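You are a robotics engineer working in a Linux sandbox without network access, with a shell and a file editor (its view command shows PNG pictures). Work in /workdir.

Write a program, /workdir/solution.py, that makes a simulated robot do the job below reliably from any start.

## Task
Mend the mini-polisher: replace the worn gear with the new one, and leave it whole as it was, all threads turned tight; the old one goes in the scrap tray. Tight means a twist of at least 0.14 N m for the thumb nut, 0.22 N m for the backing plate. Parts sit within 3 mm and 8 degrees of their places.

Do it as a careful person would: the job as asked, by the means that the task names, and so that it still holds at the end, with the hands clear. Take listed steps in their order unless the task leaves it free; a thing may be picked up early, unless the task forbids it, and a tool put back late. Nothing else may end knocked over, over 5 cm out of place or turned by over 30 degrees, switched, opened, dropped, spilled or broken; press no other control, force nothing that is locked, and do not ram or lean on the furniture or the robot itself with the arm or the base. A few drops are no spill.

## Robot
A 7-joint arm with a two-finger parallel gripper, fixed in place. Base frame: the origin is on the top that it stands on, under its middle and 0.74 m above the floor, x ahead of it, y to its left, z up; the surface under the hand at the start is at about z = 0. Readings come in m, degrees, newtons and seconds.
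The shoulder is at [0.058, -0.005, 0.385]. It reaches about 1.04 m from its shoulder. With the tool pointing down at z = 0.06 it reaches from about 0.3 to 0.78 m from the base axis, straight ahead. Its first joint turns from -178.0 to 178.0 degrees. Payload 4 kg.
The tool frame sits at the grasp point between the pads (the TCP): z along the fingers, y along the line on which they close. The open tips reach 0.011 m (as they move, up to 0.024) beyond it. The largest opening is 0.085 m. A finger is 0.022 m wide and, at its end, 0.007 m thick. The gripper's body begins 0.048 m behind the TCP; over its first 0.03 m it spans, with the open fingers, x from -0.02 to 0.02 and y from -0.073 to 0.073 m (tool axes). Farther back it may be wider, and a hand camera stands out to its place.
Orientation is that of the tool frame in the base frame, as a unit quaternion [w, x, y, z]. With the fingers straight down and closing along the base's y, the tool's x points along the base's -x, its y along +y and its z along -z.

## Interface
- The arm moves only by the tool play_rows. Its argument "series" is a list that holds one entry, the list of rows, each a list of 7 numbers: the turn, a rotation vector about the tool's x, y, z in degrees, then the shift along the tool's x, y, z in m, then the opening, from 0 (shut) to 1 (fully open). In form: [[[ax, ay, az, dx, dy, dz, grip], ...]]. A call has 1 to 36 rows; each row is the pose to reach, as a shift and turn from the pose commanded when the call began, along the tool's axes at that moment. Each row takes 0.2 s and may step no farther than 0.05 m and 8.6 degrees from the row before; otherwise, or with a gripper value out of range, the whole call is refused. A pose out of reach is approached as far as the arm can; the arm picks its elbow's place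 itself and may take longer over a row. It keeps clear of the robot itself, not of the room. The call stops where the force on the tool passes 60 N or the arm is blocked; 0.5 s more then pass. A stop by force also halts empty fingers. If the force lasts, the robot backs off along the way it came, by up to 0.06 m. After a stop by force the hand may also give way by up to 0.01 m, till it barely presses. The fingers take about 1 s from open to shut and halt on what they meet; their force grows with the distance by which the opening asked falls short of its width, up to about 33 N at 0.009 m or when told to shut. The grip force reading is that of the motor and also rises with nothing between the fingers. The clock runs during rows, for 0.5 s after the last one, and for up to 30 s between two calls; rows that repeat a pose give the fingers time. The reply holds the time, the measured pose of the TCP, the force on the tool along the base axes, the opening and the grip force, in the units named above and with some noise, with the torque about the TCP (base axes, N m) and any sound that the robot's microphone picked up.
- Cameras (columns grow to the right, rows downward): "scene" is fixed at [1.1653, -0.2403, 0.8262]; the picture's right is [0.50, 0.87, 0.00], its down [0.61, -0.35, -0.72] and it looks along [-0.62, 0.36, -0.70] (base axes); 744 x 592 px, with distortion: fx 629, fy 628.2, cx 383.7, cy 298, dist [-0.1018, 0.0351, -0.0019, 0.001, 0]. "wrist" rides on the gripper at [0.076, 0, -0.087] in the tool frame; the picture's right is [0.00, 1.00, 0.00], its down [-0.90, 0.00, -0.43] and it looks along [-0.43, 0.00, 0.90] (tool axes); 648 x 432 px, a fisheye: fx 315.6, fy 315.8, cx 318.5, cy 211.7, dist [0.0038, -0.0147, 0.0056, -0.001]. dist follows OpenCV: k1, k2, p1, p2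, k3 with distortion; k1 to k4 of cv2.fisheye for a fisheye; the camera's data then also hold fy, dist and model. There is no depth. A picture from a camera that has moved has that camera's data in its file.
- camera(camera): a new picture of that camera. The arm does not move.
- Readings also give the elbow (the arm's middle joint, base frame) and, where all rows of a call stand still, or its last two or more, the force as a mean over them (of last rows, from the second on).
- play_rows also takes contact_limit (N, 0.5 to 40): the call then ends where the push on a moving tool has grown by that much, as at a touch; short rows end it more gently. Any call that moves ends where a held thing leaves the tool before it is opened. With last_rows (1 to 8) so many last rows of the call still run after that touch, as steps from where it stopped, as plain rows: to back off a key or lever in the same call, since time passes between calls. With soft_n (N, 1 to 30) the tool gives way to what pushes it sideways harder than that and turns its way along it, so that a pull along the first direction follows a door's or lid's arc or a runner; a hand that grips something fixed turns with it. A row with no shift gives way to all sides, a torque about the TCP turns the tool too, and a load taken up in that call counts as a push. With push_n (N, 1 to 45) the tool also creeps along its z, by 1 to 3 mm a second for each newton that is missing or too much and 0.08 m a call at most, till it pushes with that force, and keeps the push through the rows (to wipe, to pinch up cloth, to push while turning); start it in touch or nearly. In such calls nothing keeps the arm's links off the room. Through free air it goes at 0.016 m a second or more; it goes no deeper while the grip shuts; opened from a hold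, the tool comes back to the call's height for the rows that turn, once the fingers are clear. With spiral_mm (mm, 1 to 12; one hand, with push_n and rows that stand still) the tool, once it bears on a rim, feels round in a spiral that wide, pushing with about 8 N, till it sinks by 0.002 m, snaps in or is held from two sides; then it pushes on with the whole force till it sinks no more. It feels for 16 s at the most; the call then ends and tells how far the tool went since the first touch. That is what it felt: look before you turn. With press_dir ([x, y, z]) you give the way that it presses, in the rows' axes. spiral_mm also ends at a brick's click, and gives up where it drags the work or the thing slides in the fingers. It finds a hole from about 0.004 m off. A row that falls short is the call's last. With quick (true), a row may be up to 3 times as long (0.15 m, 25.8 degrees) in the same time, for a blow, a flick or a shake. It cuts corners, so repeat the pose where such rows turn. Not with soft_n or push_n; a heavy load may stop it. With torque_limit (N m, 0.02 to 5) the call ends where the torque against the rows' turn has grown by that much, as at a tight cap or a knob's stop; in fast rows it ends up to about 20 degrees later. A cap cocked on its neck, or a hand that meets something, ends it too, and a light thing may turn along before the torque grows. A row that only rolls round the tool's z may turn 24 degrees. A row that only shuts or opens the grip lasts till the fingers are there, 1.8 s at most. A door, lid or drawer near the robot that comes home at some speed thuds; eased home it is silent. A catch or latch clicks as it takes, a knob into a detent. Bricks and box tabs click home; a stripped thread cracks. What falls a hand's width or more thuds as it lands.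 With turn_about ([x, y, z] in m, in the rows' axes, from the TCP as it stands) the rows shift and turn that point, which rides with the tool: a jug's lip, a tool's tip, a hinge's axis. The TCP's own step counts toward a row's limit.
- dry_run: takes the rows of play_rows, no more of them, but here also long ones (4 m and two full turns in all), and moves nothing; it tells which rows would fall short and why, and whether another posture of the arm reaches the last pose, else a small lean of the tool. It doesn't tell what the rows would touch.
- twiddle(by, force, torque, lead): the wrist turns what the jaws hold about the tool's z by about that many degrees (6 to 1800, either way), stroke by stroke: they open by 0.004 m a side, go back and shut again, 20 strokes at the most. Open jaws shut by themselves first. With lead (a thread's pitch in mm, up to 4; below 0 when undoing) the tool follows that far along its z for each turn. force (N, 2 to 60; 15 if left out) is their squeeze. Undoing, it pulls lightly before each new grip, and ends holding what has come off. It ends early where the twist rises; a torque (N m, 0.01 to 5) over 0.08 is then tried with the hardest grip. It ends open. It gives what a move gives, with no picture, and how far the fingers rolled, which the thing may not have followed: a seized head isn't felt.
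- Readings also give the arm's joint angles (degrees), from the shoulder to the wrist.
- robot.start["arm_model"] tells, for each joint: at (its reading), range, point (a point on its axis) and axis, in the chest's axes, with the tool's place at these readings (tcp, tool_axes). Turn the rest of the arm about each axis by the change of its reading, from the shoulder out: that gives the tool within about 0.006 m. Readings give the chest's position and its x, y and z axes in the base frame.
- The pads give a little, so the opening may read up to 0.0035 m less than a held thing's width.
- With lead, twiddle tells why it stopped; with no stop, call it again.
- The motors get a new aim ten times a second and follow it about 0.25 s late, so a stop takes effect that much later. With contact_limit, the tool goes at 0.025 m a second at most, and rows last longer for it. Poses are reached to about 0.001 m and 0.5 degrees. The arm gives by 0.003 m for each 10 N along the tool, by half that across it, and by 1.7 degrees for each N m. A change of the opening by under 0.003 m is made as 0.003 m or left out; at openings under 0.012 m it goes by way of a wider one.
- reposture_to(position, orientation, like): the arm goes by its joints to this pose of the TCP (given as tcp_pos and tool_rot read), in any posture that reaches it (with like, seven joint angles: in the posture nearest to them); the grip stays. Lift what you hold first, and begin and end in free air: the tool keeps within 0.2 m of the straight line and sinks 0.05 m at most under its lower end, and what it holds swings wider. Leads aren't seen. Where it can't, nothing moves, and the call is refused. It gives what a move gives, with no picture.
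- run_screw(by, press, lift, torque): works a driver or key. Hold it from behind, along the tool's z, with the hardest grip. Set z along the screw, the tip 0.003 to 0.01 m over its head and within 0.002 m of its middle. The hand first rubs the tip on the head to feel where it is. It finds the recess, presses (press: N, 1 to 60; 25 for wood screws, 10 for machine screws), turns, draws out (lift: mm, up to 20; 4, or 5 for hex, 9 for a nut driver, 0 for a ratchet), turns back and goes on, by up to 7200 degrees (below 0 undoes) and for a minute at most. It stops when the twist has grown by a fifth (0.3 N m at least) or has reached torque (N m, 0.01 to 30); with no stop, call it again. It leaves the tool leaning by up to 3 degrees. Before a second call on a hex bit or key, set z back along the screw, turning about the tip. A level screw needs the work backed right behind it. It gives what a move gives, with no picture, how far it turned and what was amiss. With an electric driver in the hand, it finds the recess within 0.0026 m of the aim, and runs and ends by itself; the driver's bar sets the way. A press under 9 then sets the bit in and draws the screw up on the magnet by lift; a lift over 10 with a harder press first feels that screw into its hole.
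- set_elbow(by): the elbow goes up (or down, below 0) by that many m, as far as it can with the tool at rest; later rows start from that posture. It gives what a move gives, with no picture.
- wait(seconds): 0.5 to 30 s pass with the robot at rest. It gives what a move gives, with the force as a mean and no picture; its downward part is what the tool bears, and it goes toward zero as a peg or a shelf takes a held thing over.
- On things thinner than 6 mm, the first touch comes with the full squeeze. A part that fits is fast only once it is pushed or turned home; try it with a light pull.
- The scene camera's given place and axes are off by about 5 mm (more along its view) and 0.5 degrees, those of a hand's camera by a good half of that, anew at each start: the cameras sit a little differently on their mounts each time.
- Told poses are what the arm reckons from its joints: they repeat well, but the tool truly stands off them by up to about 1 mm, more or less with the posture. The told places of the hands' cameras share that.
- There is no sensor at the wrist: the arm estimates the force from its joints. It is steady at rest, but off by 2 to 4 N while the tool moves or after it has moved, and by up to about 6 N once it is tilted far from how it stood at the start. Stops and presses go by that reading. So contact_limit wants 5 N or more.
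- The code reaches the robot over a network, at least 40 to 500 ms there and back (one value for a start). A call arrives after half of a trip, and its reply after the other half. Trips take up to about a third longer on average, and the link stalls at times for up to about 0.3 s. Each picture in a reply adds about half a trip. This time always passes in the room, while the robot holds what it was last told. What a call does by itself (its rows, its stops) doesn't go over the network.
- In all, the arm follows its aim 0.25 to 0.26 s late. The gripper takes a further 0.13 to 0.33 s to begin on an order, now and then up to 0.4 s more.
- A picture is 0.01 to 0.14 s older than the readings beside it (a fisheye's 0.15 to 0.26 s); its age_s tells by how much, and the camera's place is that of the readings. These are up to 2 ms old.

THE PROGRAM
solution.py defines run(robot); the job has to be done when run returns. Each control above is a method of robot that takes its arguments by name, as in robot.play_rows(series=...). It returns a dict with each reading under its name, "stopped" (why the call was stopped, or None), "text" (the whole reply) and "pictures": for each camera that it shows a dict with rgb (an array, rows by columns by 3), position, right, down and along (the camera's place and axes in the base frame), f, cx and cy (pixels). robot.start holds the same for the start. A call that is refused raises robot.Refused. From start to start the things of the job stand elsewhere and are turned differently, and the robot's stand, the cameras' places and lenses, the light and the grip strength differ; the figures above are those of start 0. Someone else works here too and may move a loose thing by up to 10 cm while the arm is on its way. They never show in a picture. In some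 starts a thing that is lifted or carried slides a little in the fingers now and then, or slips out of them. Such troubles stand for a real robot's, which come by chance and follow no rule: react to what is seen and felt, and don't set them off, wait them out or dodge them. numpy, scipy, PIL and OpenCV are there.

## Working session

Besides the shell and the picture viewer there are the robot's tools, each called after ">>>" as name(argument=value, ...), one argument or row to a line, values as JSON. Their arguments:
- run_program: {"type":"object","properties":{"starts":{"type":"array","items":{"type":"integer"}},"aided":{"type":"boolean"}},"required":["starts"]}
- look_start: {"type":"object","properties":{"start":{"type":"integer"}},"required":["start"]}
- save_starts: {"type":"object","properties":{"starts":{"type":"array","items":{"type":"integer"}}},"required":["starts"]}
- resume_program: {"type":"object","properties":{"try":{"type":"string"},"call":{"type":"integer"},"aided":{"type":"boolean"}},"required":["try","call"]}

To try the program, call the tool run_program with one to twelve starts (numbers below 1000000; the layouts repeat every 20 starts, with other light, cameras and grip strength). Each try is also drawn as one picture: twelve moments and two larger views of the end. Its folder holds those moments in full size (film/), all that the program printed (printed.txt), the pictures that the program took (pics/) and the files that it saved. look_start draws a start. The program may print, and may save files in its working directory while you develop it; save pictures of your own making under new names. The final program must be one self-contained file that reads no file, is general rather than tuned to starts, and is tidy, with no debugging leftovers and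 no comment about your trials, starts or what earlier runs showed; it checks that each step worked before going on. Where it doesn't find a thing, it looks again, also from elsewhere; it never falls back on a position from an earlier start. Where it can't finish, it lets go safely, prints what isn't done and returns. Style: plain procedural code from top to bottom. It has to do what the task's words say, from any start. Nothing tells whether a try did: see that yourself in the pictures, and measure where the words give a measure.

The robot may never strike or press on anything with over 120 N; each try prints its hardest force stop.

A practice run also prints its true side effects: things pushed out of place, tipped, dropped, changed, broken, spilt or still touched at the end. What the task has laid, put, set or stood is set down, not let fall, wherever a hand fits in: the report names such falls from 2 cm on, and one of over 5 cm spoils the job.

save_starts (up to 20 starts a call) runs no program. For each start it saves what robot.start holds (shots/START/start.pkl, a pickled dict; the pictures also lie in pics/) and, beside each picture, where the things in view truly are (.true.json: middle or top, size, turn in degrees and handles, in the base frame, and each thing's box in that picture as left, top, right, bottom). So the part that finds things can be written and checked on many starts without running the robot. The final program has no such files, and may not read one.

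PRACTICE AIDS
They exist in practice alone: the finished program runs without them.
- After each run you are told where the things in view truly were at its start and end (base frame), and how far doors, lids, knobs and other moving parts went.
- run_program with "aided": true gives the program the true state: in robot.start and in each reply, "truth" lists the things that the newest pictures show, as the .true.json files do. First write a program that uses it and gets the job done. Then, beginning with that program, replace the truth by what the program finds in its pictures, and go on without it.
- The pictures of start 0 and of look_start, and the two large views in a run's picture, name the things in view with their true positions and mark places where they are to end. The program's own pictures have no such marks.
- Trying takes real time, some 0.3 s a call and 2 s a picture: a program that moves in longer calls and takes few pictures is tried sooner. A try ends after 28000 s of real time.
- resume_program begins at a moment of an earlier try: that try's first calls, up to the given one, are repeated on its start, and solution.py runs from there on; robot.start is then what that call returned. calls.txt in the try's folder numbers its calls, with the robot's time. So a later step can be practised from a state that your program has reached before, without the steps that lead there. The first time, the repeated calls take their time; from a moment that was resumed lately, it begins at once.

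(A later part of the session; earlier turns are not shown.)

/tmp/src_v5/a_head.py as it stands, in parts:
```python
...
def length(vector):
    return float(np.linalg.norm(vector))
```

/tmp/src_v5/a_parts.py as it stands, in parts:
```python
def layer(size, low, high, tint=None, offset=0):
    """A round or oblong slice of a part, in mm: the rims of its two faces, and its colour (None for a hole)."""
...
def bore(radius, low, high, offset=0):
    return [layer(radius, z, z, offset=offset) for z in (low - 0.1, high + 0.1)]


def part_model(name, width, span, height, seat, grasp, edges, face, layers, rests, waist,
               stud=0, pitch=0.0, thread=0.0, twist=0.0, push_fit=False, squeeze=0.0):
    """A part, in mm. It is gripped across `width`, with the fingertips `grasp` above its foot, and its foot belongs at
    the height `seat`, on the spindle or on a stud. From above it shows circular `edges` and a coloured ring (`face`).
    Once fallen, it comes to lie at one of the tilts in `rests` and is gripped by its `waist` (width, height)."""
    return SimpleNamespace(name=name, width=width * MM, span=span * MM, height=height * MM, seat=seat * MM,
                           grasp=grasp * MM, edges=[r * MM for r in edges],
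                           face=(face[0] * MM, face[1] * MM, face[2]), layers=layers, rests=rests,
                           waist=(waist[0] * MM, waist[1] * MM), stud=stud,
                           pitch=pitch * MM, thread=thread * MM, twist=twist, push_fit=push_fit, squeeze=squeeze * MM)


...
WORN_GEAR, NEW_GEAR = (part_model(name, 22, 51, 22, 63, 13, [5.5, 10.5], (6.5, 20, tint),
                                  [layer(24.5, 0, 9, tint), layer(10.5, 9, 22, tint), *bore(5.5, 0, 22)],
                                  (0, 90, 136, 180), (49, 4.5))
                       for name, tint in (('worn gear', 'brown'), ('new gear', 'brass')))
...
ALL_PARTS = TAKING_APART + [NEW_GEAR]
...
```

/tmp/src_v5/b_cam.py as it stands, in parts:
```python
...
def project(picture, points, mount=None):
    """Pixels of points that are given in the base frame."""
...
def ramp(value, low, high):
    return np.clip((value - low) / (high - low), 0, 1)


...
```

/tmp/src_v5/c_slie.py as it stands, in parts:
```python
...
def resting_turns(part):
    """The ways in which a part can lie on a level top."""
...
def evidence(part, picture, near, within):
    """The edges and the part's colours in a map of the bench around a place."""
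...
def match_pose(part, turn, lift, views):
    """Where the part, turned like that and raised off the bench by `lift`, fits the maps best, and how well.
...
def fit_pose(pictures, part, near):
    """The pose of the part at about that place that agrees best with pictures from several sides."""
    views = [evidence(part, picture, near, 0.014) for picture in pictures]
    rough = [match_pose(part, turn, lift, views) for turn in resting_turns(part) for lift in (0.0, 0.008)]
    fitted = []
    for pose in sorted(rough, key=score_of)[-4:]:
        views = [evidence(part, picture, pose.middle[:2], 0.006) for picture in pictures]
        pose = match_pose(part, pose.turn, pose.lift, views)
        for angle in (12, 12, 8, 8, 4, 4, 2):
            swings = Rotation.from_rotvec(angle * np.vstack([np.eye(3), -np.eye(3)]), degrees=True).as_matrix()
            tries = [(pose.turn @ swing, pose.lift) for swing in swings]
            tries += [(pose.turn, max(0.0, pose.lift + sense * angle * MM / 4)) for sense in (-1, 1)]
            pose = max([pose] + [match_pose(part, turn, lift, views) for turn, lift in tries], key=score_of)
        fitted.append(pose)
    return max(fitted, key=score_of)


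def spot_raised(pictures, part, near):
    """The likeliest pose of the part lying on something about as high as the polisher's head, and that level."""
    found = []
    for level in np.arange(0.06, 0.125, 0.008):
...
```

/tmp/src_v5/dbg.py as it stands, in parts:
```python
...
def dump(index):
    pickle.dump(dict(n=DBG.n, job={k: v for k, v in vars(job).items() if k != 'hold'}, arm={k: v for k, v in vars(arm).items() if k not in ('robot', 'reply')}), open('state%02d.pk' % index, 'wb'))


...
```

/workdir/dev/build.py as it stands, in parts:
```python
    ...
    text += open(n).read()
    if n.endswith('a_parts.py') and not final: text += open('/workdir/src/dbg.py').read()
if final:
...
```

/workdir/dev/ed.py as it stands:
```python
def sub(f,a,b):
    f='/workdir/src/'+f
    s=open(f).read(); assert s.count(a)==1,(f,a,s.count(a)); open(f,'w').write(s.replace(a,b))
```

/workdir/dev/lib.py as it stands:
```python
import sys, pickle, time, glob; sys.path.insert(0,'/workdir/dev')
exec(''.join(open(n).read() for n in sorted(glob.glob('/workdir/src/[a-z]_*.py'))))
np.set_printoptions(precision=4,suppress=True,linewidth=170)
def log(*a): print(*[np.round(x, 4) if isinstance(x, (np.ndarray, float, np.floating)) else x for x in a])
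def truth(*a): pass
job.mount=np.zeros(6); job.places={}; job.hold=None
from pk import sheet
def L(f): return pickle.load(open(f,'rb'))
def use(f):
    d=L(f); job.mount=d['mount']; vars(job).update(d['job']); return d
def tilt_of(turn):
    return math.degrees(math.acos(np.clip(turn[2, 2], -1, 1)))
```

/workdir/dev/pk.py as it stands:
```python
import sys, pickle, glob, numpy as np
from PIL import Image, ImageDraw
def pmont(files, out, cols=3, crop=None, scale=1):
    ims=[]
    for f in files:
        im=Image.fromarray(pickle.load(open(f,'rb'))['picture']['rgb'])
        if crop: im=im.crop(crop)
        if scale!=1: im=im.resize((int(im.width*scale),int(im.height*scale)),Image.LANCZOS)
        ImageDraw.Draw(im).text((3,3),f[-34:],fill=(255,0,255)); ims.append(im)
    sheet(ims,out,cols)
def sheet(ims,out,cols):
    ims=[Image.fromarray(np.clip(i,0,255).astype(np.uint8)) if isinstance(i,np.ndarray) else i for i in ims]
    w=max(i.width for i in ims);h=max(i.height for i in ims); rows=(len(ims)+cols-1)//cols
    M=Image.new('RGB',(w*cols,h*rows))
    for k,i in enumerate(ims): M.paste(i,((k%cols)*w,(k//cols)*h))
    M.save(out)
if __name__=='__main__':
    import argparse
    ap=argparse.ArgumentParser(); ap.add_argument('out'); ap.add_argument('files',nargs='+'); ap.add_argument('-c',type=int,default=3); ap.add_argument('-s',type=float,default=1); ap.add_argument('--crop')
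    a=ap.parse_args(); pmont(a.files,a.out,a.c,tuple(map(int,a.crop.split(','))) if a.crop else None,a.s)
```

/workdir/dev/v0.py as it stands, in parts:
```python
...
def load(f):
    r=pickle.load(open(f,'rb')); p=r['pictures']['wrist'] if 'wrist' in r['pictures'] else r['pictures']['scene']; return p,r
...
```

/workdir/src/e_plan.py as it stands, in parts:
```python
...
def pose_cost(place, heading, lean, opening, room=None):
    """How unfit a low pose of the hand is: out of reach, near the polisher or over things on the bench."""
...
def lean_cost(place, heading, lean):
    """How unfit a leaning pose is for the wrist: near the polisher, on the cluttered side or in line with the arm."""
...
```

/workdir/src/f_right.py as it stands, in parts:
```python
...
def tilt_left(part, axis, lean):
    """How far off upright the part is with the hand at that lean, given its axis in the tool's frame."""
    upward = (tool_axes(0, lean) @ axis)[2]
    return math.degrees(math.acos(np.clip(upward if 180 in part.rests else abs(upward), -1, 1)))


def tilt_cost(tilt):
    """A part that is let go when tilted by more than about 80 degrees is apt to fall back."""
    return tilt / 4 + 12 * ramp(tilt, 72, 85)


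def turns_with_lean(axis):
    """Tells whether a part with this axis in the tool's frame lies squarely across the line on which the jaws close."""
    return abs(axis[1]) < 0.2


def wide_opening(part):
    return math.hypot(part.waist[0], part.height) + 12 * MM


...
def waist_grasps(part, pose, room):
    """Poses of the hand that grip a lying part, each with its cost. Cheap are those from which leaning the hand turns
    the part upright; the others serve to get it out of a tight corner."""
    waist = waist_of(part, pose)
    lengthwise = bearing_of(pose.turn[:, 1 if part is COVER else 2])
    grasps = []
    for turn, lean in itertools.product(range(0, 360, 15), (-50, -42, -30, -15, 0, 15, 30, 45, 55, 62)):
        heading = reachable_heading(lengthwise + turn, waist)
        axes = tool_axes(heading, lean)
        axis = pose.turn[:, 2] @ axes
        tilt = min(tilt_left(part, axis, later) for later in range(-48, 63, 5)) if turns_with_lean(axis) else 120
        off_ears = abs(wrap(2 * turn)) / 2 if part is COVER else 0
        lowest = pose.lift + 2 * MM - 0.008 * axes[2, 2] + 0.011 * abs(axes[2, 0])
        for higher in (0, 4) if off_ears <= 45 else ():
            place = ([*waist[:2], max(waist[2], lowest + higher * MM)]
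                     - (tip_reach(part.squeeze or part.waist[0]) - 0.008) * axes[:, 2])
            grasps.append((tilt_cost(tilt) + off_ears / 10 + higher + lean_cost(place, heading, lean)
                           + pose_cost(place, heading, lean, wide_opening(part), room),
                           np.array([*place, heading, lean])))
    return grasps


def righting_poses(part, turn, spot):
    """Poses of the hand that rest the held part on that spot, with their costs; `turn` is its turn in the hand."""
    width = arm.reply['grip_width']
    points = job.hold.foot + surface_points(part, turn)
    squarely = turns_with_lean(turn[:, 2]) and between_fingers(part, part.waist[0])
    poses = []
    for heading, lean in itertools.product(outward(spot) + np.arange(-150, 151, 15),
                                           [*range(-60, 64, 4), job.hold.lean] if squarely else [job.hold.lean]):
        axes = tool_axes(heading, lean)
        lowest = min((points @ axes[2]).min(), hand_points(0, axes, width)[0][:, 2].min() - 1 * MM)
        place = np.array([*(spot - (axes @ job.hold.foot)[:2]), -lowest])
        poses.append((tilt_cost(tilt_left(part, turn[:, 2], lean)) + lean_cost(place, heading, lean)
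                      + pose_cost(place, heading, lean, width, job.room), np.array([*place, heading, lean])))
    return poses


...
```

```bash
cd /workdir && cat > /tmp/v1.py <<'E'
exec(open('/workdir/dev/lib.py').read())
fs=['0330_look_at','0333_look_at','0336_look_at','0339_look_at','0343_look_at','0537_look_at','0540_look_at','0543_look_at','0546_look_at','0550_look_at']
ims=[]
for f in fs:
    d=use(f'/workdir/runs/052_start321/{f}.pkl')
    t=[t for t in d['truth'] if t['name']=='new gear'][0]
    px=project(d['picture'],np.array(t['centre']))
    x,y=map(int,px)
    im=cv2.copyMakeBorder(d['picture']['rgb'],80,80,80,80,0)[y:y+160,x:x+160]
    ims.append(cv2.resize(im,None,fx=2,fy=2,interpolation=cv2.INTER_CUBIC))
from PIL import Image
Image.fromarray(np.vstack([np.hstack(ims[:5]),np.hstack(ims[5:])])).save('/tmp/v1.png')
E
python3 /tmp/v1.py; sed -n 326,378p runs/052_start321/log.txt | cut -c1-200
```

```text
#296 move<travel<bring_over t 548.3 p [0.5845, 0.4404, 0.1829] a -0.1 F [0.1, 0.7, -1.1] Tz -0.09 w 0.0211 gf 1.2 J [43, 11, -36] 
#297 move<travel<bring_over t 548.9 p [0.5788, 0.4355, 0.182] a -0.1 F [1.1, -0.7, 2.4] Tz -0.14 w 0.0 gf 31.9 J [44, 12, -35] stopped in row 1: the held thing left the tool; the commanded pose is now
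    | heard: thud
SLIPPED new gear
#298 jaws<install t 550.3 p [0.5791, 0.4352, 0.1822] a -0.1 F [1.78, -0.5, 2.2] Tz -0.13 w 0.032 gf 0.0 J [44, 12, -35] 
#299 move<travel<look_at t 551.1 p [0.5784, 0.4354, 0.1994] a -0.1 F [0.3, 0.8, 0.9] Tz 0.01 w 0.032 gf 0.1 J [44, 12, -36] 
#300 move<travel<look_at t 551.8 p [0.5494, 0.4347, 0.2005] a -0.2 F [0.5, -1.7, -0.7] Tz -0.23 w 0.032 gf 0.1 J [46, 12, -36] 
#302 PIC 0302_look_at wrist
   T new gear [0.587, 0.449, 0.011] yaw 98.0 tilt 180 [0.0, 0.022]
spot new gear [([0.5879, 0.4478], 0.49, 0.48)]
rivals []
#303 move<travel<look_at t 554.3 p [0.5488, 0.4354, 0.3007] a -0.1 F [2.1, 1.3, -0.5] Tz -0.1 w 0.032 gf 0.1 J [45, 12, -38] 
#304 move<travel<look_at t 555.5 p [0.4678, 0.4479, 0.3004] a -0.1 F [0.6, -0.9, -0.5] Tz -0.12 w 0.032 gf 0.2 J [53, 12, -42] 
#306 PIC 0306_look_at wrist
again [0.5879 0.4478] [0, 3]
dry [  0.5879   0.4478   0.0371 -30.1012   0.    ] every row is in reach
plan new gear -30.1012 0 3.0987
#308 move<travel<grip_upright t 558.5 p [0.5884, 0.4478, 0.1695] a -30.3 F [0.9, -1.2, -0.2] Tz -0.21 w 0.0358 gf 0.0 J [45, 17, -65] 
#309 move<grip_upright<pick_up t 559.8 p [0.5876, 0.4482, 0.0761] a -30.1 F [-1.0, -0.6, 0.8] Tz -0.05 w 0.0358 gf 0.0 J [45, 16, -64] 
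#311 PIC 0311_grip_upright wrist
   T new gear [0.587, 0.449, 0.011] yaw 98.0 tilt 180 [0.0, 0.022]
spot new gear [([0.5884, 0.4476], 0.45, 0.45)]
rivals []
#312 move<grip_upright<pick_up t 561.8 p [0.5883, 0.4481, 0.0524] a -30.1 F [-1.1, -1.4, -0.1] Tz -0.1 w 0.0358 gf 0.1 J [45, 16, -64] 
#313 move<descend<grip_upright t 563.3 p [0.5885, 0.4484, 0.0444] a -30.1 F [-0.6, -1.7, 1.0] Tz -0.08 w 0.0358 gf 0.7 J [45, 16, -64] stopped in row 4: the force on the tool changed by as much as was
#314 move<descend<grip_upright t 564.5 p [0.5887, 0.4485, 0.0443] a -30.1 F [-1.25, -2.17, 3.13] Tz -0.08 w 0.0358 gf 0.6 J [45, 16, -64] 
#315 move<descend<grip_upright t 565.2 p [0.5886, 0.4485, 0.0443] a -30.1 F [-0.5, -1.4, 1.1] Tz -0.07 w 0.0358 gf 0.1 J [45, 16, -64] 
#316 move<travel<look_at t 566.6 p [0.588, 0.4473, 0.1998] a -30.3 F [-0.3, -0.4, 0.1] Tz -0.02 w 0.0358 gf 0.0 J [44, 16, -65] 
#317 move<travel<look_at t 568.1 p [0.5505, 0.4414, 0.2001] a 0.3 F [2.3, -1.4, -0.5] Tz -0.1 w 0.0358 gf 0.1 J [46, 10, -37] 
#319 PIC 0319_look_at wrist
   T new gear [0.588, 0.449, 0.011] yaw 98.0 tilt 180 [0.0, 0.022]
spot new gear [([0.5882, 0.4486], 0.5, 0.48)]
rivals []
dry [ 5.88200e-01  4.48600e-01  3.71000e-02 -6.01012e+01  0.00000e+00] every row is in reach
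plan new gear -60.1012 0 2.9667
#321 roll<travel<grip_upright t 571.0 p [0.5509, 0.4414, 0.1998] a -60.0 F [0.0, 1.3, 1.6] Tz -0.09 w 0.0358 gf 0.1 J [59, 52, -81] 
#322 move<travel<grip_upright t 572.0 p [0.5877, 0.4486, 0.1688] a -60.0 F [0.0, 1.0, -0.2] Tz -0.17 w 0.0358 gf 0.1 J [53, 50, -85] 
#323 move<grip_upright<pick_up t 573.1 p [0.5886, 0.4487, 0.0774] a -60.0 F [0.3, -0.3, -2.0] Tz -0.11 w 0.0358 gf 0.0 J [53, 47, -83] 
#325 PIC 0325_grip_upright wrist
   T new gear [0.588, 0.449, 0.011] yaw 98.0 tilt 180 [0.0, 0.022]
spot new gear [([0.5886, 0.4482], 0.49, 0.41)]
rivals []
#326 move<travel<look_at t 576.2 p [0.5882, 0.449, 0.1891] a -60.0 F [-0.4, -0.7, 1.1] Tz -0.03 w 0.0358 gf 0.1 J [52, 49, -86] 
#327 roll<travel<look_at t 577.7 p [0.5878, 0.449, 0.1895] a 0.3 F [0.4, -0.7, -0.4] Tz -0.1 w 0.0358 gf 0.1 J [44, 12, -36] 
#328 move<travel<look_at t 579.6 p [0.5875, 0.3397, 0.19] a 0.0 F [-0.4, -0.7, -0.4] Tz -0.12 w 0.0358 gf 0.2 J [38, 12, -27] 
#330 PIC 0330_look_at wrist
#331 move<travel<look_at t 582.5 p [0.5821, 0.4039, 0.1904] a -0.0 F [0.6, 1.6, 1.2] Tz -0.14 w 0.0358 gf 0.1 J [42, 12, -32] 
#333 PIC 0333_look_at wrist
#334 move<travel<look_at t 584.6 p [0.5632, 0.4269, 0.1908] a -0.0 F [0.8, -1.1, -0.5] Tz -0.12 w 0.0358 gf 0.0 J [44, 12, -35] 
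#336 PIC 0336_look_at wrist
#337 move<travel<look_at t 586.8 p [0.5178, 0.4487, 0.1905] a 0.0 F [0.9, -0.4, -2.2] Tz -0.14 w 0.0358 gf 0.1 J [49, 12, -39] 
#339 PIC 0339_look_at wrist
   T new gear [0.588, 0.449, 0.011] yaw 98.0 tilt 180 [0.0, 0.022]
```

View /tmp/v1.png

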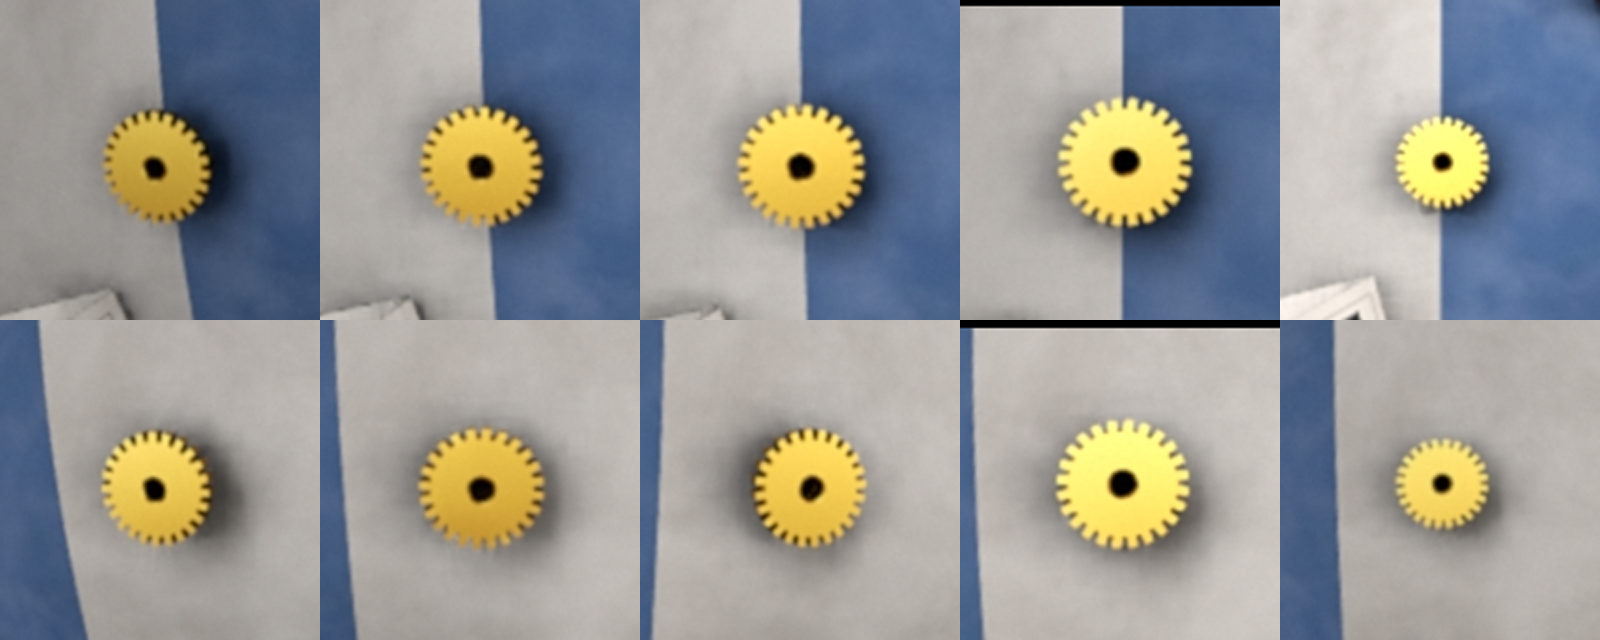

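```bash
cd /workdir && cat > /tmp/v2.py <<'E'
exec(open('/workdir/dev/lib.py').read())
import re,os
from multiprocessing import Pool
cases=[]
for lg in sorted(glob.glob('/workdir/runs/*/log.txt')):
    lines=open(lg).read().split('\n'); pics=[]
    for i,l in enumerate(lines):
        m=re.match(r'#\d+ PIC (\S+) wrist',l)
        if m: pics.append(m.group(1))
        m=re.match(r'POSE (.*?) \[(.*?)\] tilt (\d+)',l)
        if m and len(pics)>=4 and all(os.path.exists(os.path.dirname(lg)+'/'+p+'.pkl') for p in pics[-4:]):
            cases.append((os.path.dirname(lg),pics[-4:],m.group(1),np.array(m.group(2).split(),float)))
print(len(cases))
def work(c):
    run,pics,name,mid=c
    part=[p for p in ALL_PARTS if p.name==name][0]
    ds=[use(f'{run}/{p}.pkl') for p in pics]
    T=[t for d in ds for t in d['truth'] or [] if t['name'] in name and length(np.array(t['centre'][:2])-mid[:2])<0.025]
    if not T: return None
    t=T[-1]; pictures=[d['picture'] for d in ds]
    pose=fit_pose(pictures,part,mid[:2])
    views=[evidence(part,p,pose.middle[:2],0.006) for p in pictures]
    rest=max((match_pose(part,turn,0.0,views) for turn in resting_turns(part)),key=score_of)
    return (os.path.basename(run),pics[0],name,'true',t['tilt'],t['foot_top_z'],'free',round(tilt_of(pose.turn)),round(pose.lift*1000,1),round(pose.score,2),'rest',round(tilt_of(rest.turn)),round(rest.score,2),'ratio',round(rest.score/pose.score,2))
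cv2.setNumThreads(1)
with Pool(os.cpu_count()) as P:
    R=[r for r in P.map(work,cases) if r]
pickle.dump((cases,R),open('/tmp/v2.pk','wb'))
for r in sorted(R,key=lambda r:(r[2][-4:],r[4])): print(*r)
E
nproc; time python3 /tmp/v2.py 2>&1 | cut -c1-170 | tail -150
```

```text
2
222
044_start208 0283_look_at right thumb nut true 0 [0.083, 0.109] free 33 8.0 0.08 rest 0 0.05 ratio 0.61
044_start208 0313_look_at right thumb nut true 0 [0.083, 0.109] free 63 5.0 0.09 rest 83 0.05 ratio 0.59
044_start208 0343_look_at right thumb nut true 0 [0.083, 0.109] free 63 7.0 0.08 rest 0 0.05 ratio 0.56
044_start208 0402_look_at right thumb nut true 0 [0.083, 0.109] free 71 9.0 0.08 rest 180 0.05 ratio 0.63
044_start208 0430_look_at right thumb nut true 0 [0.083, 0.109] free 71 8.5 0.09 rest 83 0.07 ratio 0.79
044_start208 0461_look_at right thumb nut true 0 [0.083, 0.109] free 71 5.0 0.09 rest 180 0.06 ratio 0.66
044_start208 0491_look_at right thumb nut true 0 [0.083, 0.109] free 28 10.5 0.09 rest 83 0.05 ratio 0.54
044_start208 0521_look_at right thumb nut true 0 [0.083, 0.109] free 127 8.0 0.08 rest 83 0.05 ratio 0.57
044_start208 0551_look_at right thumb nut true 0 [0.083, 0.109] free 26 14.0 0.09 rest 0 0.05 ratio 0.57
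044_start208 0581_look_at right thumb nut true 0 [0.083, 0.109] free 27 11.0 0.09 rest 83 0.05 ratio 0.58
033_start14 0928_look_at left thumb nut true 76 [-0.006, 0.026] free 79 0.0 0.64 rest 83 0.59 ratio 0.93
033_start6 0924_look_at left thumb nut true 76 [-0.006, 0.026] free 83 0.0 0.56 rest 83 0.49 ratio 0.87
033_start6 1004_look_at left thumb nut true 76 [-0.006, 0.026] free 83 0.0 0.56 rest 83 0.52 ratio 0.93
037_start48 0197_look_at right thumb nut true 76 [-0.006, 0.026] free 83 0.0 0.47 rest 83 0.39 ratio 0.82
037_start58 0518_look_at left thumb nut true 76 [-0.006, 0.026] free 83 0.0 0.47 rest 83 0.39 ratio 0.82
038_start53 0297_look_at left thumb nut true 76 [-0.006, 0.026] free 83 0.0 0.59 rest 83 0.47 ratio 0.8
038_start56 0425_look_at left thumb nut true 76 [-0.006, 0.026] free 79 0.0 0.58 rest 83 0.41 ratio 0.71
038_start56 0595_look_at left thumb nut true 76 [-0.006, 0.026] free 83 0.0 0.59 rest 83 0.57 ratio 0.97
040_start106 0371_look_at left thumb nut true 76 [-0.006, 0.026] free 83 0.0 0.53 rest 83 0.51 ratio 0.96
033_start14 0676_look_at right thumb nut true 77 [-0.008, 0.028] free 81 0.0 0.65 rest 83 0.48 ratio 0.74
033_start6 0718_look_at right thumb nut true 77 [-0.008, 0.028] free 79 0.0 0.58 rest 83 0.47 ratio 0.8
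033_start6 0801_look_at right thumb nut true 77 [-0.008, 0.028] free 75 1.5 0.44 rest 83 0.35 ratio 0.8
037_start46 0932_look_at left thumb nut true 77 [-0.008, 0.028] free 78 0.0 0.62 rest 83 0.59 ratio 0.95
038_start56 0496_look_at left thumb nut true 77 [-0.008, 0.028] free 83 0.0 0.63 rest 83 0.51 ratio 0.81
044_start217 0385_look_at left thumb nut true 77 [-0.008, 0.028] free 83 0.0 0.4 rest 83 0.35 ratio 0.89
033_start14 0752_look_at right thumb nut true 90 [-0.003, 0.024] free 87 0.0 0.65 rest 83 0.51 ratio 0.78
033_start14 0879_look_at left thumb nut true 90 [-0.003, 0.024] free 89 0.0 0.52 rest 83 0.47 ratio 0.92
033_start14 1003_look_at left thumb nut true 90 [-0.003, 0.024] free 84 0.0 0.55 rest 83 0.51 ratio 0.93
037_start46 0581_look_at left thumb nut true 90 [-0.003, 0.024] free 85 0.0 0.58 rest 83 0.55 ratio 0.94
037_start49 0247_look_at left thumb nut true 90 [-0.003, 0.024] free 89 0.0 0.56 rest 83 0.41 ratio 0.74
037_start58 0467_look_at left thumb nut true 90 [-0.003, 0.024] free 83 0.0 0.6 rest 83 0.46 ratio 0.77
038_start53 0687_look_at right thumb nut true 90 [-0.005, 0.026] free 88 0.0 0.62 rest 83 0.56 ratio 0.92
038_start56 0543_look_at left thumb nut true 90 [-0.003, 0.024] free 90 0.0 0.63 rest 83 0.52 ratio 0.82
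044_start217 0442_look_at left thumb nut true 90 [-0.003, 0.024] free 82 0.0 0.53 rest 83 0.45 ratio 0.85
046_start208 0035_look_at right thumb nut true 90 [-0.005, 0.026] free 87 0.0 0.56 rest 83 0.53 ratio 0.94
033_start14 0626_look_at right thumb nut true 180 [0.0, 0.026] free 176 0.5 0.76 rest 180 0.74 ratio 0.98
038_start53 0242_look_at left thumb nut true 180 [0.0, 0.026] free 176 0.5 0.76 rest 180 0.72 ratio 0.95
037_start46 0071_look_at foam pad true 90 [-0.008, 0.064] free 95 0.0 0.53 rest 90 0.44 ratio 0.83
037_start46 0136_look_at foam pad true 90 [-0.005, 0.06] free 94 0.0 0.66 rest 90 0.55 ratio 0.82
037_start46 0197_look_at foam pad true 90 [-0.005, 0.06] free 94 0.0 0.66 rest 90 0.52 ratio 0.78
033_start14 0067_look_at foam pad true 180 [0.0, 0.022] free 180 0.0 0.82 rest 180 0.82 ratio 0.99
033_start14 0141_look_at foam pad true 180 [0.0, 0.022] free 180 0.0 0.82 rest 180 0.82 ratio 0.99
033_start9 0132_look_at foam pad true 180 [0.0, 0.022] free 180 0.0 0.81 rest 180 0.8 ratio 0.99
037_start46 0260_look_at foam pad true 180 [0.0, 0.022] free 180 0.0 0.83 rest 180 0.81 ratio 0.97
037_start46 0348_look_at foam pad true 180 [0.0, 0.022] free 180 0.0 0.82 rest 180 0.81 ratio 0.98
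040_start106 0064_look_at foam pad true 180 [0.0, 0.022] free 180 0.0 0.81 rest 180 0.81 ratio 0.99
033_start9 0039_look_at new gear true 0 [0.0, 0.022] free 0 0.0 0.54 rest 0 0.52 ratio 0.96
044_start217 0603_look_at worn gear true 141 [-0.015, 0.045] free 150 0.0 0.41 rest 136 0.34 ratio 0.83
048_start217 0022_look_at worn gear true 141 [-0.015, 0.045] free 150 0.0 0.4 rest 136 0.34 ratio 0.83
048_start217 0077_look_at worn gear true 141 [-0.015, 0.045] free 148 2.0 0.45 rest 136 0.39 ratio 0.86
048_start217 0124_look_at worn gear true 180 [0.0, 0.022] free 176 0.0 0.37 rest 180 0.33 ratio 0.88
052_start321 0330_look_at new gear true 180 [0.0, 0.022] free 168 6.0 0.45 rest 180 0.27 ratio 0.61
052_start321 0395_look_at new gear true 180 [0.0, 0.022] free 168 1.0 0.36 rest 180 0.25 ratio 0.7
052_start321 0450_look_at new gear true 180 [0.0, 0.022] free 168 0.0 0.46 rest 180 0.36 ratio 0.79
052_start321 0510_look_at new gear true 180 [0.0, 0.022] free 168 1.5 0.31 rest 180 0.23 ratio 0.73
052_start321 0537_look_at new gear true 180 [0.0, 0.022] free 168 1.0 0.3 rest 180 0.22 ratio 0.71
052_start321 0564_look_at new gear true 180 [0.0, 0.022] free 168 3.0 0.32 rest 180 0.22 ratio 0.69
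052_start321 0599_look_at new gear true 180 [0.0, 0.022] free 168 1.0 0.3 rest 180 0.22 ratio 0.73
052_start321 0626_look_at new gear true 180 [0.0, 0.022] free 172 2.0 0.31 rest 180 0.21 ratio 0.68
052_start321 0651_look_at new gear true 180 [0.0, 0.022] free 172 3.0 0.3 rest 180 0.21 ratio 0.7
052_start321 0686_look_at new gear true 180 [0.0, 0.022] free 168 1.5 0.29 rest 180 0.21 ratio 0.72
052_start321 0713_look_at new gear true 180 [0.0, 0.022] free 172 3.5 0.32 rest 180 0.21 ratio 0.67
033_start14 0246_look_at backing plate true 48 [-0.017, 0.047] free 52 0.0 0.78 rest 48 0.72 ratio 0.93
033_start14 0372_look_at backing plate true 48 [-0.017, 0.047] free 51 0.0 0.78 rest 48 0.6 ratio 0.77
033_start14 0420_look_at backing plate true 48 [-0.017, 0.047] free 54 0.0 0.81 rest 48 0.77 ratio 0.95
033_start6 0215_look_at backing plate true 48 [-0.017, 0.047] free 53 0.0 0.84 rest 48 0.79 ratio 0.93
033_start6 0258_look_at backing plate true 48 [-0.017, 0.047] free 52 0.0 0.84 rest 48 0.79 ratio 0.94
033_start6 0301_look_at backing plate true 48 [-0.017, 0.047] free 53 0.0 0.85 rest 48 0.79 ratio 0.93
033_start6 0344_look_at backing plate true 48 [-0.017, 0.047] free 51 0.0 0.85 rest 48 0.79 ratio 0.93
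033_start6 0387_look_at backing plate true 48 [-0.017, 0.047] free 52 0.0 0.84 rest 48 0.78 ratio 0.93
033_start6 0432_look_at backing plate true 48 [-0.017, 0.047] free 53 0.0 0.86 rest 48 0.8 ratio 0.93
033_start6 0472_look_at backing plate true 48 [-0.017, 0.047] free 52 0.0 0.85 rest 48 0.79 ratio 0.93
033_start6 0515_look_at backing plate true 48 [-0.017, 0.047] free 53 0.0 0.85 rest 48 0.79 ratio 0.93
033_start9 0372_look_at backing plate true 48 [-0.017, 0.047] free 52 0.0 0.77 rest 48 0.7 ratio 0.91
034_start6 0016_look_at backing plate true 48 [-0.017, 0.047] free 53 0.0 0.84 rest 48 0.79 ratio 0.94
034_start6 0072_look_at backing plate true 48 [-0.017, 0.047] free 52 0.0 0.77 rest 48 0.7 ratio 0.9
044_start217 0116_look_at backing plate true 48 [-0.017, 0.047] free 52 0.0 0.8 rest 48 0.76 ratio 0.95
044_start203 0099_look_at backing plate true 163 [-0.002, 0.037] free 165 1.0 0.81 rest 180 0.57 ratio 0.7
033_start14 0319_look_at backing plate true 180 [0.0, 0.023] free 180 0.0 0.85 rest 180 0.85 ratio 0.99
033_start9 0297_look_at backing plate true 180 [0.0, 0.023] free 180 0.0 0.85 rest 180 0.84 ratio 0.99
038_start47 0666_look_at backing plate true 180 [0.0, 0.023] free 180 0.0 0.85 rest 180 0.85 ratio 0.99
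045_start214 0047_look_at backing plate true 180 [0.0, 0.023] free 180 0.0 0.86 rest 180 0.85 ratio 0.99
033_start14 1102_look_at gear cover true 180 [0.0, 0.024] free 180 0.0 0.72 rest 180 0.7 ratio 0.97
033_start14 1145_look_at gear cover true 180 [0.0, 0.024] free 180 0.0 0.73 rest 180 0.71 ratio 0.98
033_start14 1188_look_at gear cover true 180 [0.0, 0.024] free 180 0.0 0.73 rest 180 0.72 ratio 0.98
033_start14 1231_look_at gear cover true 180 [0.0, 0.024] free 180 0.0 0.74 rest 180 0.71 ratio 0.97
033_start14 1274_look_at gear cover true 180 [0.0, 0.024] free 180 0.0 0.73 rest 180 0.72 ratio 0.97
033_start14 1317_look_at gear cover true 180 [0.0, 0.024] free 180 0.0 0.73 rest 180 0.72 ratio 0.98
033_start14 1360_look_at gear cover true 180 [0.0, 0.024] free 180 0.0 0.73 rest 180 0.72 ratio 0.98
033_start14 1403_look_at gear cover true 180 [0.0, 0.024] free 180 0.0 0.74 rest 180 0.72 ratio 0.98
033_start6 1140_look_at gear cover true 180 [0.0, 0.024] free 180 0.0 0.68 rest 180 0.66 ratio 0.96
033_start6 1189_look_at gear cover true 180 [0.0, 0.024] free 180 0.0 0.74 rest 180 0.64 ratio 0.86
035_start14 0016_look_at gear cover true 180 [0.0, 0.024] free 178 0.0 0.73 rest 180 0.72 ratio 0.98
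035_start14 0120_look_at gear cover true 180 [0.0, 0.024] free 178 0.0 0.72 rest 180 0.71 ratio 0.99
035_start14 0217_look_at gear cover true 180 [0.0, 0.024] free 176 0.0 0.67 rest 180 0.64 ratio 0.95
033_start6 1290_look_at ball bearing true 90 [-0.002, 0.032] free 90 0.0 0.52 rest 90 0.54 ratio 1.04
033_start6 0600_look_at grease seal true 0 [0.0, 0.008] free 2 0.0 0.91 rest 0 0.91 ratio 0.99
real	3m19.437s
user	6m16.161s
sys	0m1.089s
```

```bash
cd /workdir && cat > /tmp/v3.py <<'E'
exec(open('/workdir/dev/lib.py').read())
import os
from multiprocessing import Pool
cases,R=pickle.load(open('/tmp/v2.pk','rb'))
cases=[c for c in cases if c[2].endswith('gear')][:11]
def teeth(r0,r1,lo,hi,tint):
    return layer(r1,lo,hi,tint)
def work(a):
    c,variant=a
    run,pics,name,mid=c
    part=[p for p in ALL_PARTS if p.name==name][0]; tint=part.face[2]
    r,lo,hi=variant
    part.layers=[layer(r, lo, hi, tint), layer(10.5, hi, 22, tint), *bore(5.5, 0, 22)]
    part.rests=(0,90,141,180)
    ds=[use(f'{run}/{p}.pkl') for p in pics]
    T=[t for d in ds for t in d['truth'] or [] if t['name'] in name and length(np.array(t['centre'][:2])-mid[:2])<0.025]
    if not T: return ''
    t=T[-1]; pictures=[d['picture'] for d in ds]
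    pose=fit_pose(pictures,part,mid[:2])
    views=[evidence(part,p,pose.middle[:2],0.006) for p in pictures]
    rest=max((match_pose(part,turn,0.0,views) for turn in resting_turns(part)),key=score_of)
    return '%d:%d/%.0f %.2f %d %.2f |'%(t['tilt'],tilt_of(pose.turn),pose.lift*1000,pose.score,tilt_of(rest.turn),rest.score)
cv2.setNumThreads(1)
with Pool(2) as P:
    for v in [(21.5,0,9),(22.5,0,9),(23.5,0,9),(25.5,0,9),(26.2,0,9),(25.5,0,10)]:
        print(v,*P.map(work,[(c,v) for c in cases]))
E
time python3 /tmp/v3.py 2>&1 | tail -20
```

```text
(21.5, 0, 9)  0:5/0 0.58 0 0.53 |  141:148/0 0.31 180 0.28 | 141:148/0 0.32 180 0.29 | 141:140/0 0.37 141 0.33 | 180:176/0 0.37 180 0.32 |  180:150/12 0.19 141 0.12 | 180:144/16 0.14 141 0.09 | 180:152/9 0.17 141 0.11 |
(22.5, 0, 9)  0:0/0 0.52 0 0.51 |  141:163/0 0.36 180 0.32 | 141:160/0 0.34 141 0.31 | 141:135/1 0.37 141 0.33 | 180:162/2 0.34 180 0.29 |  180:155/7 0.25 141 0.18 | 180:153/3 0.17 141 0.14 | 180:160/6 0.22 180 0.16 |
(23.5, 0, 9)  0:2/1 0.52 0 0.49 |  141:164/0 0.40 180 0.34 | 141:163/0 0.38 180 0.34 | 141:132/0 0.41 141 0.35 | 180:160/0 0.37 180 0.34 |  180:168/10 0.30 180 0.22 | 180:163/6 0.22 180 0.20 | 180:164/3 0.31 180 0.23 |
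(25.5, 0, 9)  0:2/0 0.54 0 0.52 |  141:137/0 0.44 141 0.41 | 141:138/0 0.42 141 0.39 | 141:147/0 0.46 141 0.42 | 180:175/0 0.45 180 0.41 |  180:169/0 0.56 180 0.47 | 180:175/1 0.54 180 0.46 | 180:174/0 0.58 180 0.54 |
(26.2, 0, 9)  0:0/0 0.51 0 0.49 |  141:139/0 0.42 141 0.40 | 141:139/0 0.41 141 0.38 | 141:141/0 0.43 141 0.41 | 180:177/0 0.45 180 0.42 |  180:179/0 0.59 180 0.54 | 180:177/0 0.58 180 0.55 | 180:177/0 0.61 180 0.59 |
(25.5, 0, 10)  0:0/0 0.53 0 0.52 |  141:146/0 0.43 141 0.40 | 141:144/0 0.42 141 0.39 | 141:147/0 0.45 141 0.42 | 180:173/0 0.45 180 0.41 |  180:171/2 0.56 180 0.46 | 180:175/1 0.54 180 0.45 | 180:171/0 0.58 180 0.53 |
real	1m26.982s
user	2m51.594s
sys	0m0.310s
```

```bash
cd /workdir && sed -i 's/for v in \[.*\]:/for v in [(26,0,9),(26,0,8),(26.6,0,9),(27.2,0,9)]:/; s/\[:11\]/[:15]/' /tmp/v3.py && python3 /tmp/v3.py; python3 - <<'E'
import pickle
d=pickle.load(open('/workdir/runs/052_start321/0330_look_at.pkl','rb'))
print([t for t in d['truth'] if 'gear' in t['name']])
E
grep -n -E "POSE|RIGHT|SLIP|T worn" runs/048_start217/log.txt | cut -c1-160
```

```text
(26, 0, 9)  0:0/0 0.52 0 0.50 |  141:139/0 0.43 141 0.41 | 141:134/0 0.42 141 0.39 | 141:143/0 0.44 141 0.42 | 180:174/0 0.46 180 0.42 |  180:175/0 0.58 180 0.51 | 180:175/0 0.58 180 0.53 | 180:176/0 0.61 180 0.60 | 180:175/0 0.57 180 0.51 | 180:173/0 0.56 180 0.50 | 180:176/0 0.56 180 0.51 | 180:175/0 0.56 180 0.50 |
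(26, 0, 8)  0:0/0 0.52 0 0.50 |  141:134/0 0.45 141 0.41 | 141:138/0 0.44 141 0.40 | 141:143/0 0.46 141 0.43 | 180:176/0 0.46 180 0.41 |  180:179/2 0.58 180 0.52 | 180:175/0 0.59 180 0.53 | 180:180/0 0.62 180 0.62 | 180:175/0 0.57 180 0.51 | 180:172/0 0.55 180 0.50 | 180:175/0 0.57 180 0.52 | 180:175/0 0.57 180 0.50 |
(26.6, 0, 9)  0:0/0 0.50 0 0.47 |  141:139/0 0.39 141 0.37 | 141:135/0 0.38 141 0.35 | 141:140/0 0.40 141 0.39 | 180:178/0 0.42 180 0.40 |  180:175/0 0.57 180 0.53 | 180:179/0 0.58 180 0.55 | 180:179/0 0.60 180 0.59 | 180:177/0 0.56 180 0.53 | 180:179/0 0.56 180 0.53 | 180:177/0 0.57 180 0.54 | 180:177/0 0.56 180 0.52 |
(27.2, 0, 9)  0:0/0 0.45 0 0.44 |  141:131/0 0.35 141 0.31 | 141:129/0 0.35 141 0.31 | 141:138/0 0.36 141 0.34 | 180:177/0 0.36 180 0.35 |  180:175/0 0.53 180 0.49 | 180:179/0 0.53 180 0.51 | 180:178/0 0.54 180 0.54 | 180:177/0 0.51 180 0.49 | 180:179/0 0.51 180 0.49 | 180:179/0 0.52 180 0.50 | 180:179/0 0.51 180 0.49 |
[{'name': 'new gear', 'centre': [0.588, 0.449, 0.011], 'size': [0.051, 0.051, 0.022], 'yaw': 98.0, 'tilt': 180, 'foot_top_z': [0.0, 0.022]}, {'name': 'gear cover', 'centre': [0.474, -0.066, 0.012], 'size': [0.058, 0.113, 0.024], 'yaw': 110.0, 'tilt': 0, 'foot_top_z': [0.0, 0.024]}, {'name': 'worn gear', 'centre': [0.74, 0.305, 0.015], 'size': [0.051, 0.051, 0.022], 'yaw': 27.0, 'tilt': 0, 'foot_top_z': [0.004, 0.026]}]
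8:   T worn gear [0.24, -0.148, 0.015] yaw -94.0 tilt 141 [-0.015, 0.045]
14:   T worn gear [0.24, -0.148, 0.015] yaw -94.0 tilt 141 [-0.015, 0.045]
25:   T worn gear [0.24, -0.148, 0.015] yaw -94.0 tilt 141 [-0.015, 0.045]
36:   T worn gear [0.24, -0.148, 0.015] yaw -94.0 tilt 141 [-0.015, 0.045]
37:POSE worn gear [ 0.2412 -0.1459  0.0149] tilt 146 dir 142 lift 0.0 score 0.3953
46:RIGHT pose [0.246, -0.151, 0.033, -53.144, -15.0] cost [np.float64(43.2)]
55:RIGHT pose [0.379, -0.588, 0.033, 27.29, -40.0] cost [np.float64(43.7)]
62:RIGHT released at tilt 121.5885 [ 0.3669 -0.5949]
70:   T worn gear [0.351, -0.619, 0.015] yaw -13.0 tilt 141 [-0.015, 0.045]
76:   T worn gear [0.351, -0.619, 0.015] yaw -13.0 tilt 141 [-0.015, 0.045]
85:   T worn gear [0.351, -0.619, 0.015] yaw -13.0 tilt 141 [-0.015, 0.045]
95:   T worn gear [0.351, -0.619, 0.015] yaw -13.0 tilt 141 [-0.015, 0.045]
96:POSE worn gear [ 0.3501 -0.6189  0.0169] tilt 148 dir 60 lift 0.002 score 0.4525
105:RIGHT pose [0.355, -0.616, 0.032, 45.0, -42.0] cost [np.float64(13.4)]
117:RIGHT pose [0.255, -0.517, 0.031, -7.879, 52.0] cost [np.float64(16.6)]
119:SLIPPED while righting worn gear
127:   T worn gear [0.351, -0.607, 0.011] yaw -22.0 tilt 180 [0.0, 0.022]
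135:   T worn gear [0.351, -0.607, 0.011] yaw -22.0 tilt 180 [0.0, 0.022]
147:   T worn gear [0.351, -0.607, 0.011] yaw -22.0 tilt 180 [0.0, 0.022]
148:POSE worn gear [ 0.3497 -0.6053  0.0124] tilt 172 dir 128 lift 0.0 score 0.3779
157:RIGHT pose [0.358, -0.6, 0.027, 38.357, -50.0] cost [np.float64(19.2)]
167:RIGHT pose [0.255, -0.512, 0.031, -22.879, 60.0] cost [np.float64(24.8)]
174:RIGHT released at tilt 70.2084 [ 0.2709 -0.5189]
182:   T worn gear [0.245, -0.509, 0.011] yaw -150.0 tilt 0 [0.0, 0.022]
194:   T worn gear [0.293, -0.57, 0.011] yaw -150.0 tilt 0 [0.0, 0.022]
205:   T worn gear [0.293, -0.57, 0.011] yaw -150.0 tilt 0 [0.0, 0.022]
206:POSE worn gear [ 0.2588 -0.5268  0.0192] tilt 124 dir 60 lift 0.0 score 0.0
212:   T worn gear [0.293, -0.57, 0.011] yaw -150.0 tilt 0 [0.0, 0.022]
224:   T worn gear [0.293, -0.57, 0.011] yaw -150.0 tilt 0 [0.0, 0.022]
232:SLIPPED worn gear
241:   T worn gear [0.577, -0.451, 0.011] yaw -163.0 tilt 0 [0.0, 0.022]
253:   T worn gear [0.577, -0.451, 0.011] yaw -163.0 tilt 0 [0.0, 0.022]
272:   T worn gear [0.704, -0.411, 0.015] yaw -107.0 tilt 0 [0.004, 0.026]
285:   T worn gear [0.704, -0.411, 0.015] yaw -107.0 tilt 0 [0.004, 0.026]
```

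```bash
cd /workdir && cat > /tmp/v4.py <<'E'
import re,glob,os
import numpy as np
rows=[]
for lg in sorted(glob.glob('/workdir/runs/*/log.txt')):
    if int(os.path.basename(os.path.dirname(lg))[:3])<33: continue
    lines=open(lg).read().split('\n'); name=None
    for i,l in enumerate(lines):
        m=re.match(r'POSE (.*?) \[(.*?)\] tilt (\d+)',l)
        if m: name,t0=m.group(1),int(m.group(3)); leans=[]
        m=re.match(r'RIGHT pose \[(.*?)\]',l)
        if m: leans.append(m.group(1).split(',')[-1].strip()[:5])
        m=re.match(r'RIGHT released at tilt ([\d.]+) \[(.*?)\]',l)
        if m:
            spot=np.array(m.group(2).split(),float); best=None
            for k in lines[i:i+14]:
                t=re.match(r'   T (.*?) \[(.*?)\] yaw \S+ tilt (\d+)',k)
                if t and t.group(1) in name:
                    d=np.linalg.norm(np.array(t.group(2).split(','),float)[:2]-spot)
                    if best is None or d<best[0]: best=(d,int(t.group(3)))
            rows.append((name[-5:],round(float(m.group(1))),t0,best and (best[1],round(best[0]*1000)),round(float(np.linalg.norm(spot-[.06,0])),2),'/'.join(leans),os.path.basename(os.path.dirname(lg))))
for r in sorted(rows,key=lambda r:r[:2]): print(*r)
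E
python3 /tmp/v4.py
```

```text
 gear 8 98 None 0.45 4.807/5.036 033_start9
 gear 64 167 (180, 45) 0.63 55.0/-48.0 052_start321
 gear 67 164 (180, 40) 0.59 -50.0/52.0 052_start321
 gear 70 176 None 0.65 -9.81/-1.71 033_start6
 gear 70 172 (0, 28) 0.56 -50.0/60.0 048_start217
 gear 75 169 (180, 34) 0.67 62.0/-40.0 052_start321
 gear 122 146 (141, 29) 0.67 -15.0/-40.0 048_start217
 gear 149 150 (92, 2) 0.67 15.0/14.94 044_start217
aring 0 90 None 0.59 6.000/-1.25 033_start6
b nut 0 87 (0, 1) 0.54 4.823/4.806 033_start14
b nut 0 84 None 0.52 4.085/4.228 033_start14
b nut 1 79 None 0.52 -1.19/-1.03 033_start6
b nut 1 83 None 0.47 -7.37/-1.58 033_start6
b nut 1 82 None 0.52 -1.31/-1.00 033_start6
b nut 1 85 (0, 1) 0.45 -30.0/56.0 037_start46
b nut 1 83 (0, 7) 0.53 -30.0/52.0 038_start53
b nut 1 82 (0, 2) 0.33 55.0/-28.0 044_start217
b nut 1 87 None 0.49 -30.0/56.0 047_start200
b nut 3 81 (0, 1) 0.54 3.286/4.850 033_start14
b nut 3 89 (0, 1) 0.42 -30.0/56.0 037_start49
b nut 5 83 (0, 2) 0.42 -30.0/-15.0/30.0/-52.0/-48.0 037_start48
b nut 5 87 (0, 12) 0.42 30.0/-52.0 046_start208
b nut 6 75 None 0.6 0.476/6.568 033_start9
b nut 7 79 None 0.38 4.396/3.241 033_start14
b nut 7 76 None 0.52 4.827/5.822 033_start9
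b nut 8 78 (0, 1) 0.53 30.0/-40.0 037_start46
b nut 8 83 (0, 1) 0.34 -15.0/60.0 037_start58
b nut 8 79 (0, 1) 0.64 -15.0/56.0 038_start56
b nut 12 83 (0, 1) 0.41 -15.0/56.0 038_start56
b nut 17 88 (0, 5) 0.46 -15.0/56.0 038_start53
b nut 18 85 (76, 9) 0.39 -15.0/52.0 037_start58
b nut 19 88 None 0.52 4.873/5.821 033_start9
b nut 23 89 None 0.43 0.521/4.947 033_start9
b nut 23 83 (0, 3) 0.38 0.0/60.0 040_start106
b nut 26 86 None 0.46 0.464/5.153/5.145 033_start9
b nut 30 90 None 0.35 -15.0/30.0/0.0/60.0 047_start200
b nut 34 90 (76, 10) 0.64 0.0/56.0 038_start56
b nut 41 89 None 0.51 4.747/4.341 033_start14
b nut 74 176 (90, 1) 0.34 -50.0/52.0 037_start58
b nut 77 176 (77, 2) 0.38 4.855/3.376 033_start14
b nut 95 176 None 0.44 6.045/4.983 033_start9
b nut 105 176 (76, 8) 0.59 -15.0/60.0 038_start53
cover 5 8 None 0.47 -30.0/-20.0 036_start9
cover 64 180 None 0.51 -1.41/-0.15 033_start6
cover 66 180 (0, 16) 0.59 62.0/-52.0 035_start14
cover 86 176 None 0.34 -30.0/60.0 035_start14
cover 88 178 None 0.59 -30.0/60.0 035_start14
cover 91 178 None 0.59 -30.0/60.0 035_start14
cover 102 180 None 0.62 1.200/-1.77 033_start6
cover 105 180 (180, 35) 0.34 -15.0/60.0 035_start14
m pad 67 180 (0, 43) 0.44 4.166/3.364 033_start14
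m pad 67 180 (0, 27) 0.45 4.529/3.402 033_start14
m pad 70 180 (0, 5) 0.34 -50.0/60.0 037_start46
m pad 70 180 (0, 27) 0.43 -50.0/60.0 040_start106
m pad 73 180 (0, 29) 0.45 -5.71/-5.50 033_start6
plate 0 52 (0, 1) 0.35 0.0/52.0 034_start6
plate 0 52 (0, 3) 0.57 0.0/52.0 044_start217
plate 1 52 (0, 4) 0.51 5.086/4.461 033_start14
plate 1 53 (0, 2) 0.34 3.374/0.338 033_start14
plate 1 52 (0, 2) 0.55 6.011/6.057 033_start9
plate 53 53 (48, 9) 0.54 -15.0/-15.0 034_start6
plate 64 180 (48, 2) 0.46 3.188/4.337 033_start14
plate 67 180 (0, 18) 0.55 5.826/6.063 033_start9
plate 70 180 (0, 19) 0.53 62.0/-48.0 038_start47
plate 70 180 (0, 17) 0.45 -50.0/60.0 045_start214
plate 93 165 (0, 31) 0.55 -42.0/60.0 044_start203
```

```bash
cd /workdir && cp -r src /tmp/src_v6 && python3 - <<'E'
exec(open('/workdir/dev/ed.py').read())
sub('a_parts.py','layer(24.5, 0, 9, tint)','layer(26.3, 0, 9, tint)')
sub('a_parts.py','(0, 90, 136, 180), (49, 4.5))','(0, 142, 90, 180), (49, 4.5))')
sub('a_parts.py','''    Once fallen, it comes to lie at one of the tilts in `rests` and is gripped by its `waist` (width, height)."""''',
'''    Once fallen, it comes to lie at one of the tilts in `rests`, of which the second is the steadiest but for upright,
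    and is gripped by its `waist` (width, height)."""''')
sub('f_right.py','''def tilt_cost(tilt):
    """A part that is let go when tilted by more than about 80 degrees is apt to fall back."""
    return tilt / 4 + 12 * ramp(tilt, 72, 85)
''','''def tilt_cost(part, tilt):
    """A part let go at more than about 72 degrees is apt to fall back; it is then better laid down and gripped anew."""
    return min(tilt / 4 + 15 * ramp(tilt, 70, 77), 26 + abs(tilt - part.rests[1]))
''')
sub('f_right.py','''        tilt = min(tilt_left(part, axis, later) for later in range(-48, 63, 5)) if turns_with_lean(axis) else 120
''','''        righting = min(tilt_cost(part, tilt_left(part, axis, later)) for later in range(-48, 61, 4))
''')
sub('f_right.py','''            grasps.append((tilt_cost(tilt) + off_ears / 10 + higher + lean_cost(place, heading, lean)
                           + pose_cost(place, heading, lean, wide_opening(part), room),
''','''            grasps.append(((righting if turns_with_lean(axis) else 42) + off_ears / 10 + higher
                           + lean_cost(place, heading, lean) + pose_cost(place, heading, lean, wide_opening(part), room),
''')
sub('f_right.py','tilt_cost(tilt_left(part, turn[:, 2], lean))','tilt_cost(part, tilt_left(part, turn[:, 2], lean))')
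sub('c_slie.py','''        fitted.append(pose)
    return max(fitted, key=score_of)
''','''        fitted.append(pose)
    pose = max(fitted, key=score_of)
    axis = pose.turn[:, 2]
    if length(axis[:2]) < 0.13:  # nearly level means lying flat
        pose.turn = Rotation.from_rotvec(np.cross(axis, [0, 0, np.sign(axis[2])])).as_matrix() @ pose.turn
    return pose
''')
E
cat dev/ed.py; awk '{print NR": "$0}' runs/052_start321/calls.txt | sed -n 294,300p | cut -c1-140
```

```text
def sub(f,a,b):
    f='/workdir/src/'+f
    s=open(f).read(); assert s.count(a)==1,(f,a,s.count(a)); open(f,'w').write(s.replace(a,b))
294: 294 546.9 s wait
295: 295 546.9 s camera
296: 296 548.3 s play_rows
297: 297 548.9 s play_rows
298: 298 550.3 s play_rows
299: 299 551.1 s play_rows
300: 300 551.8 s play_rows
```

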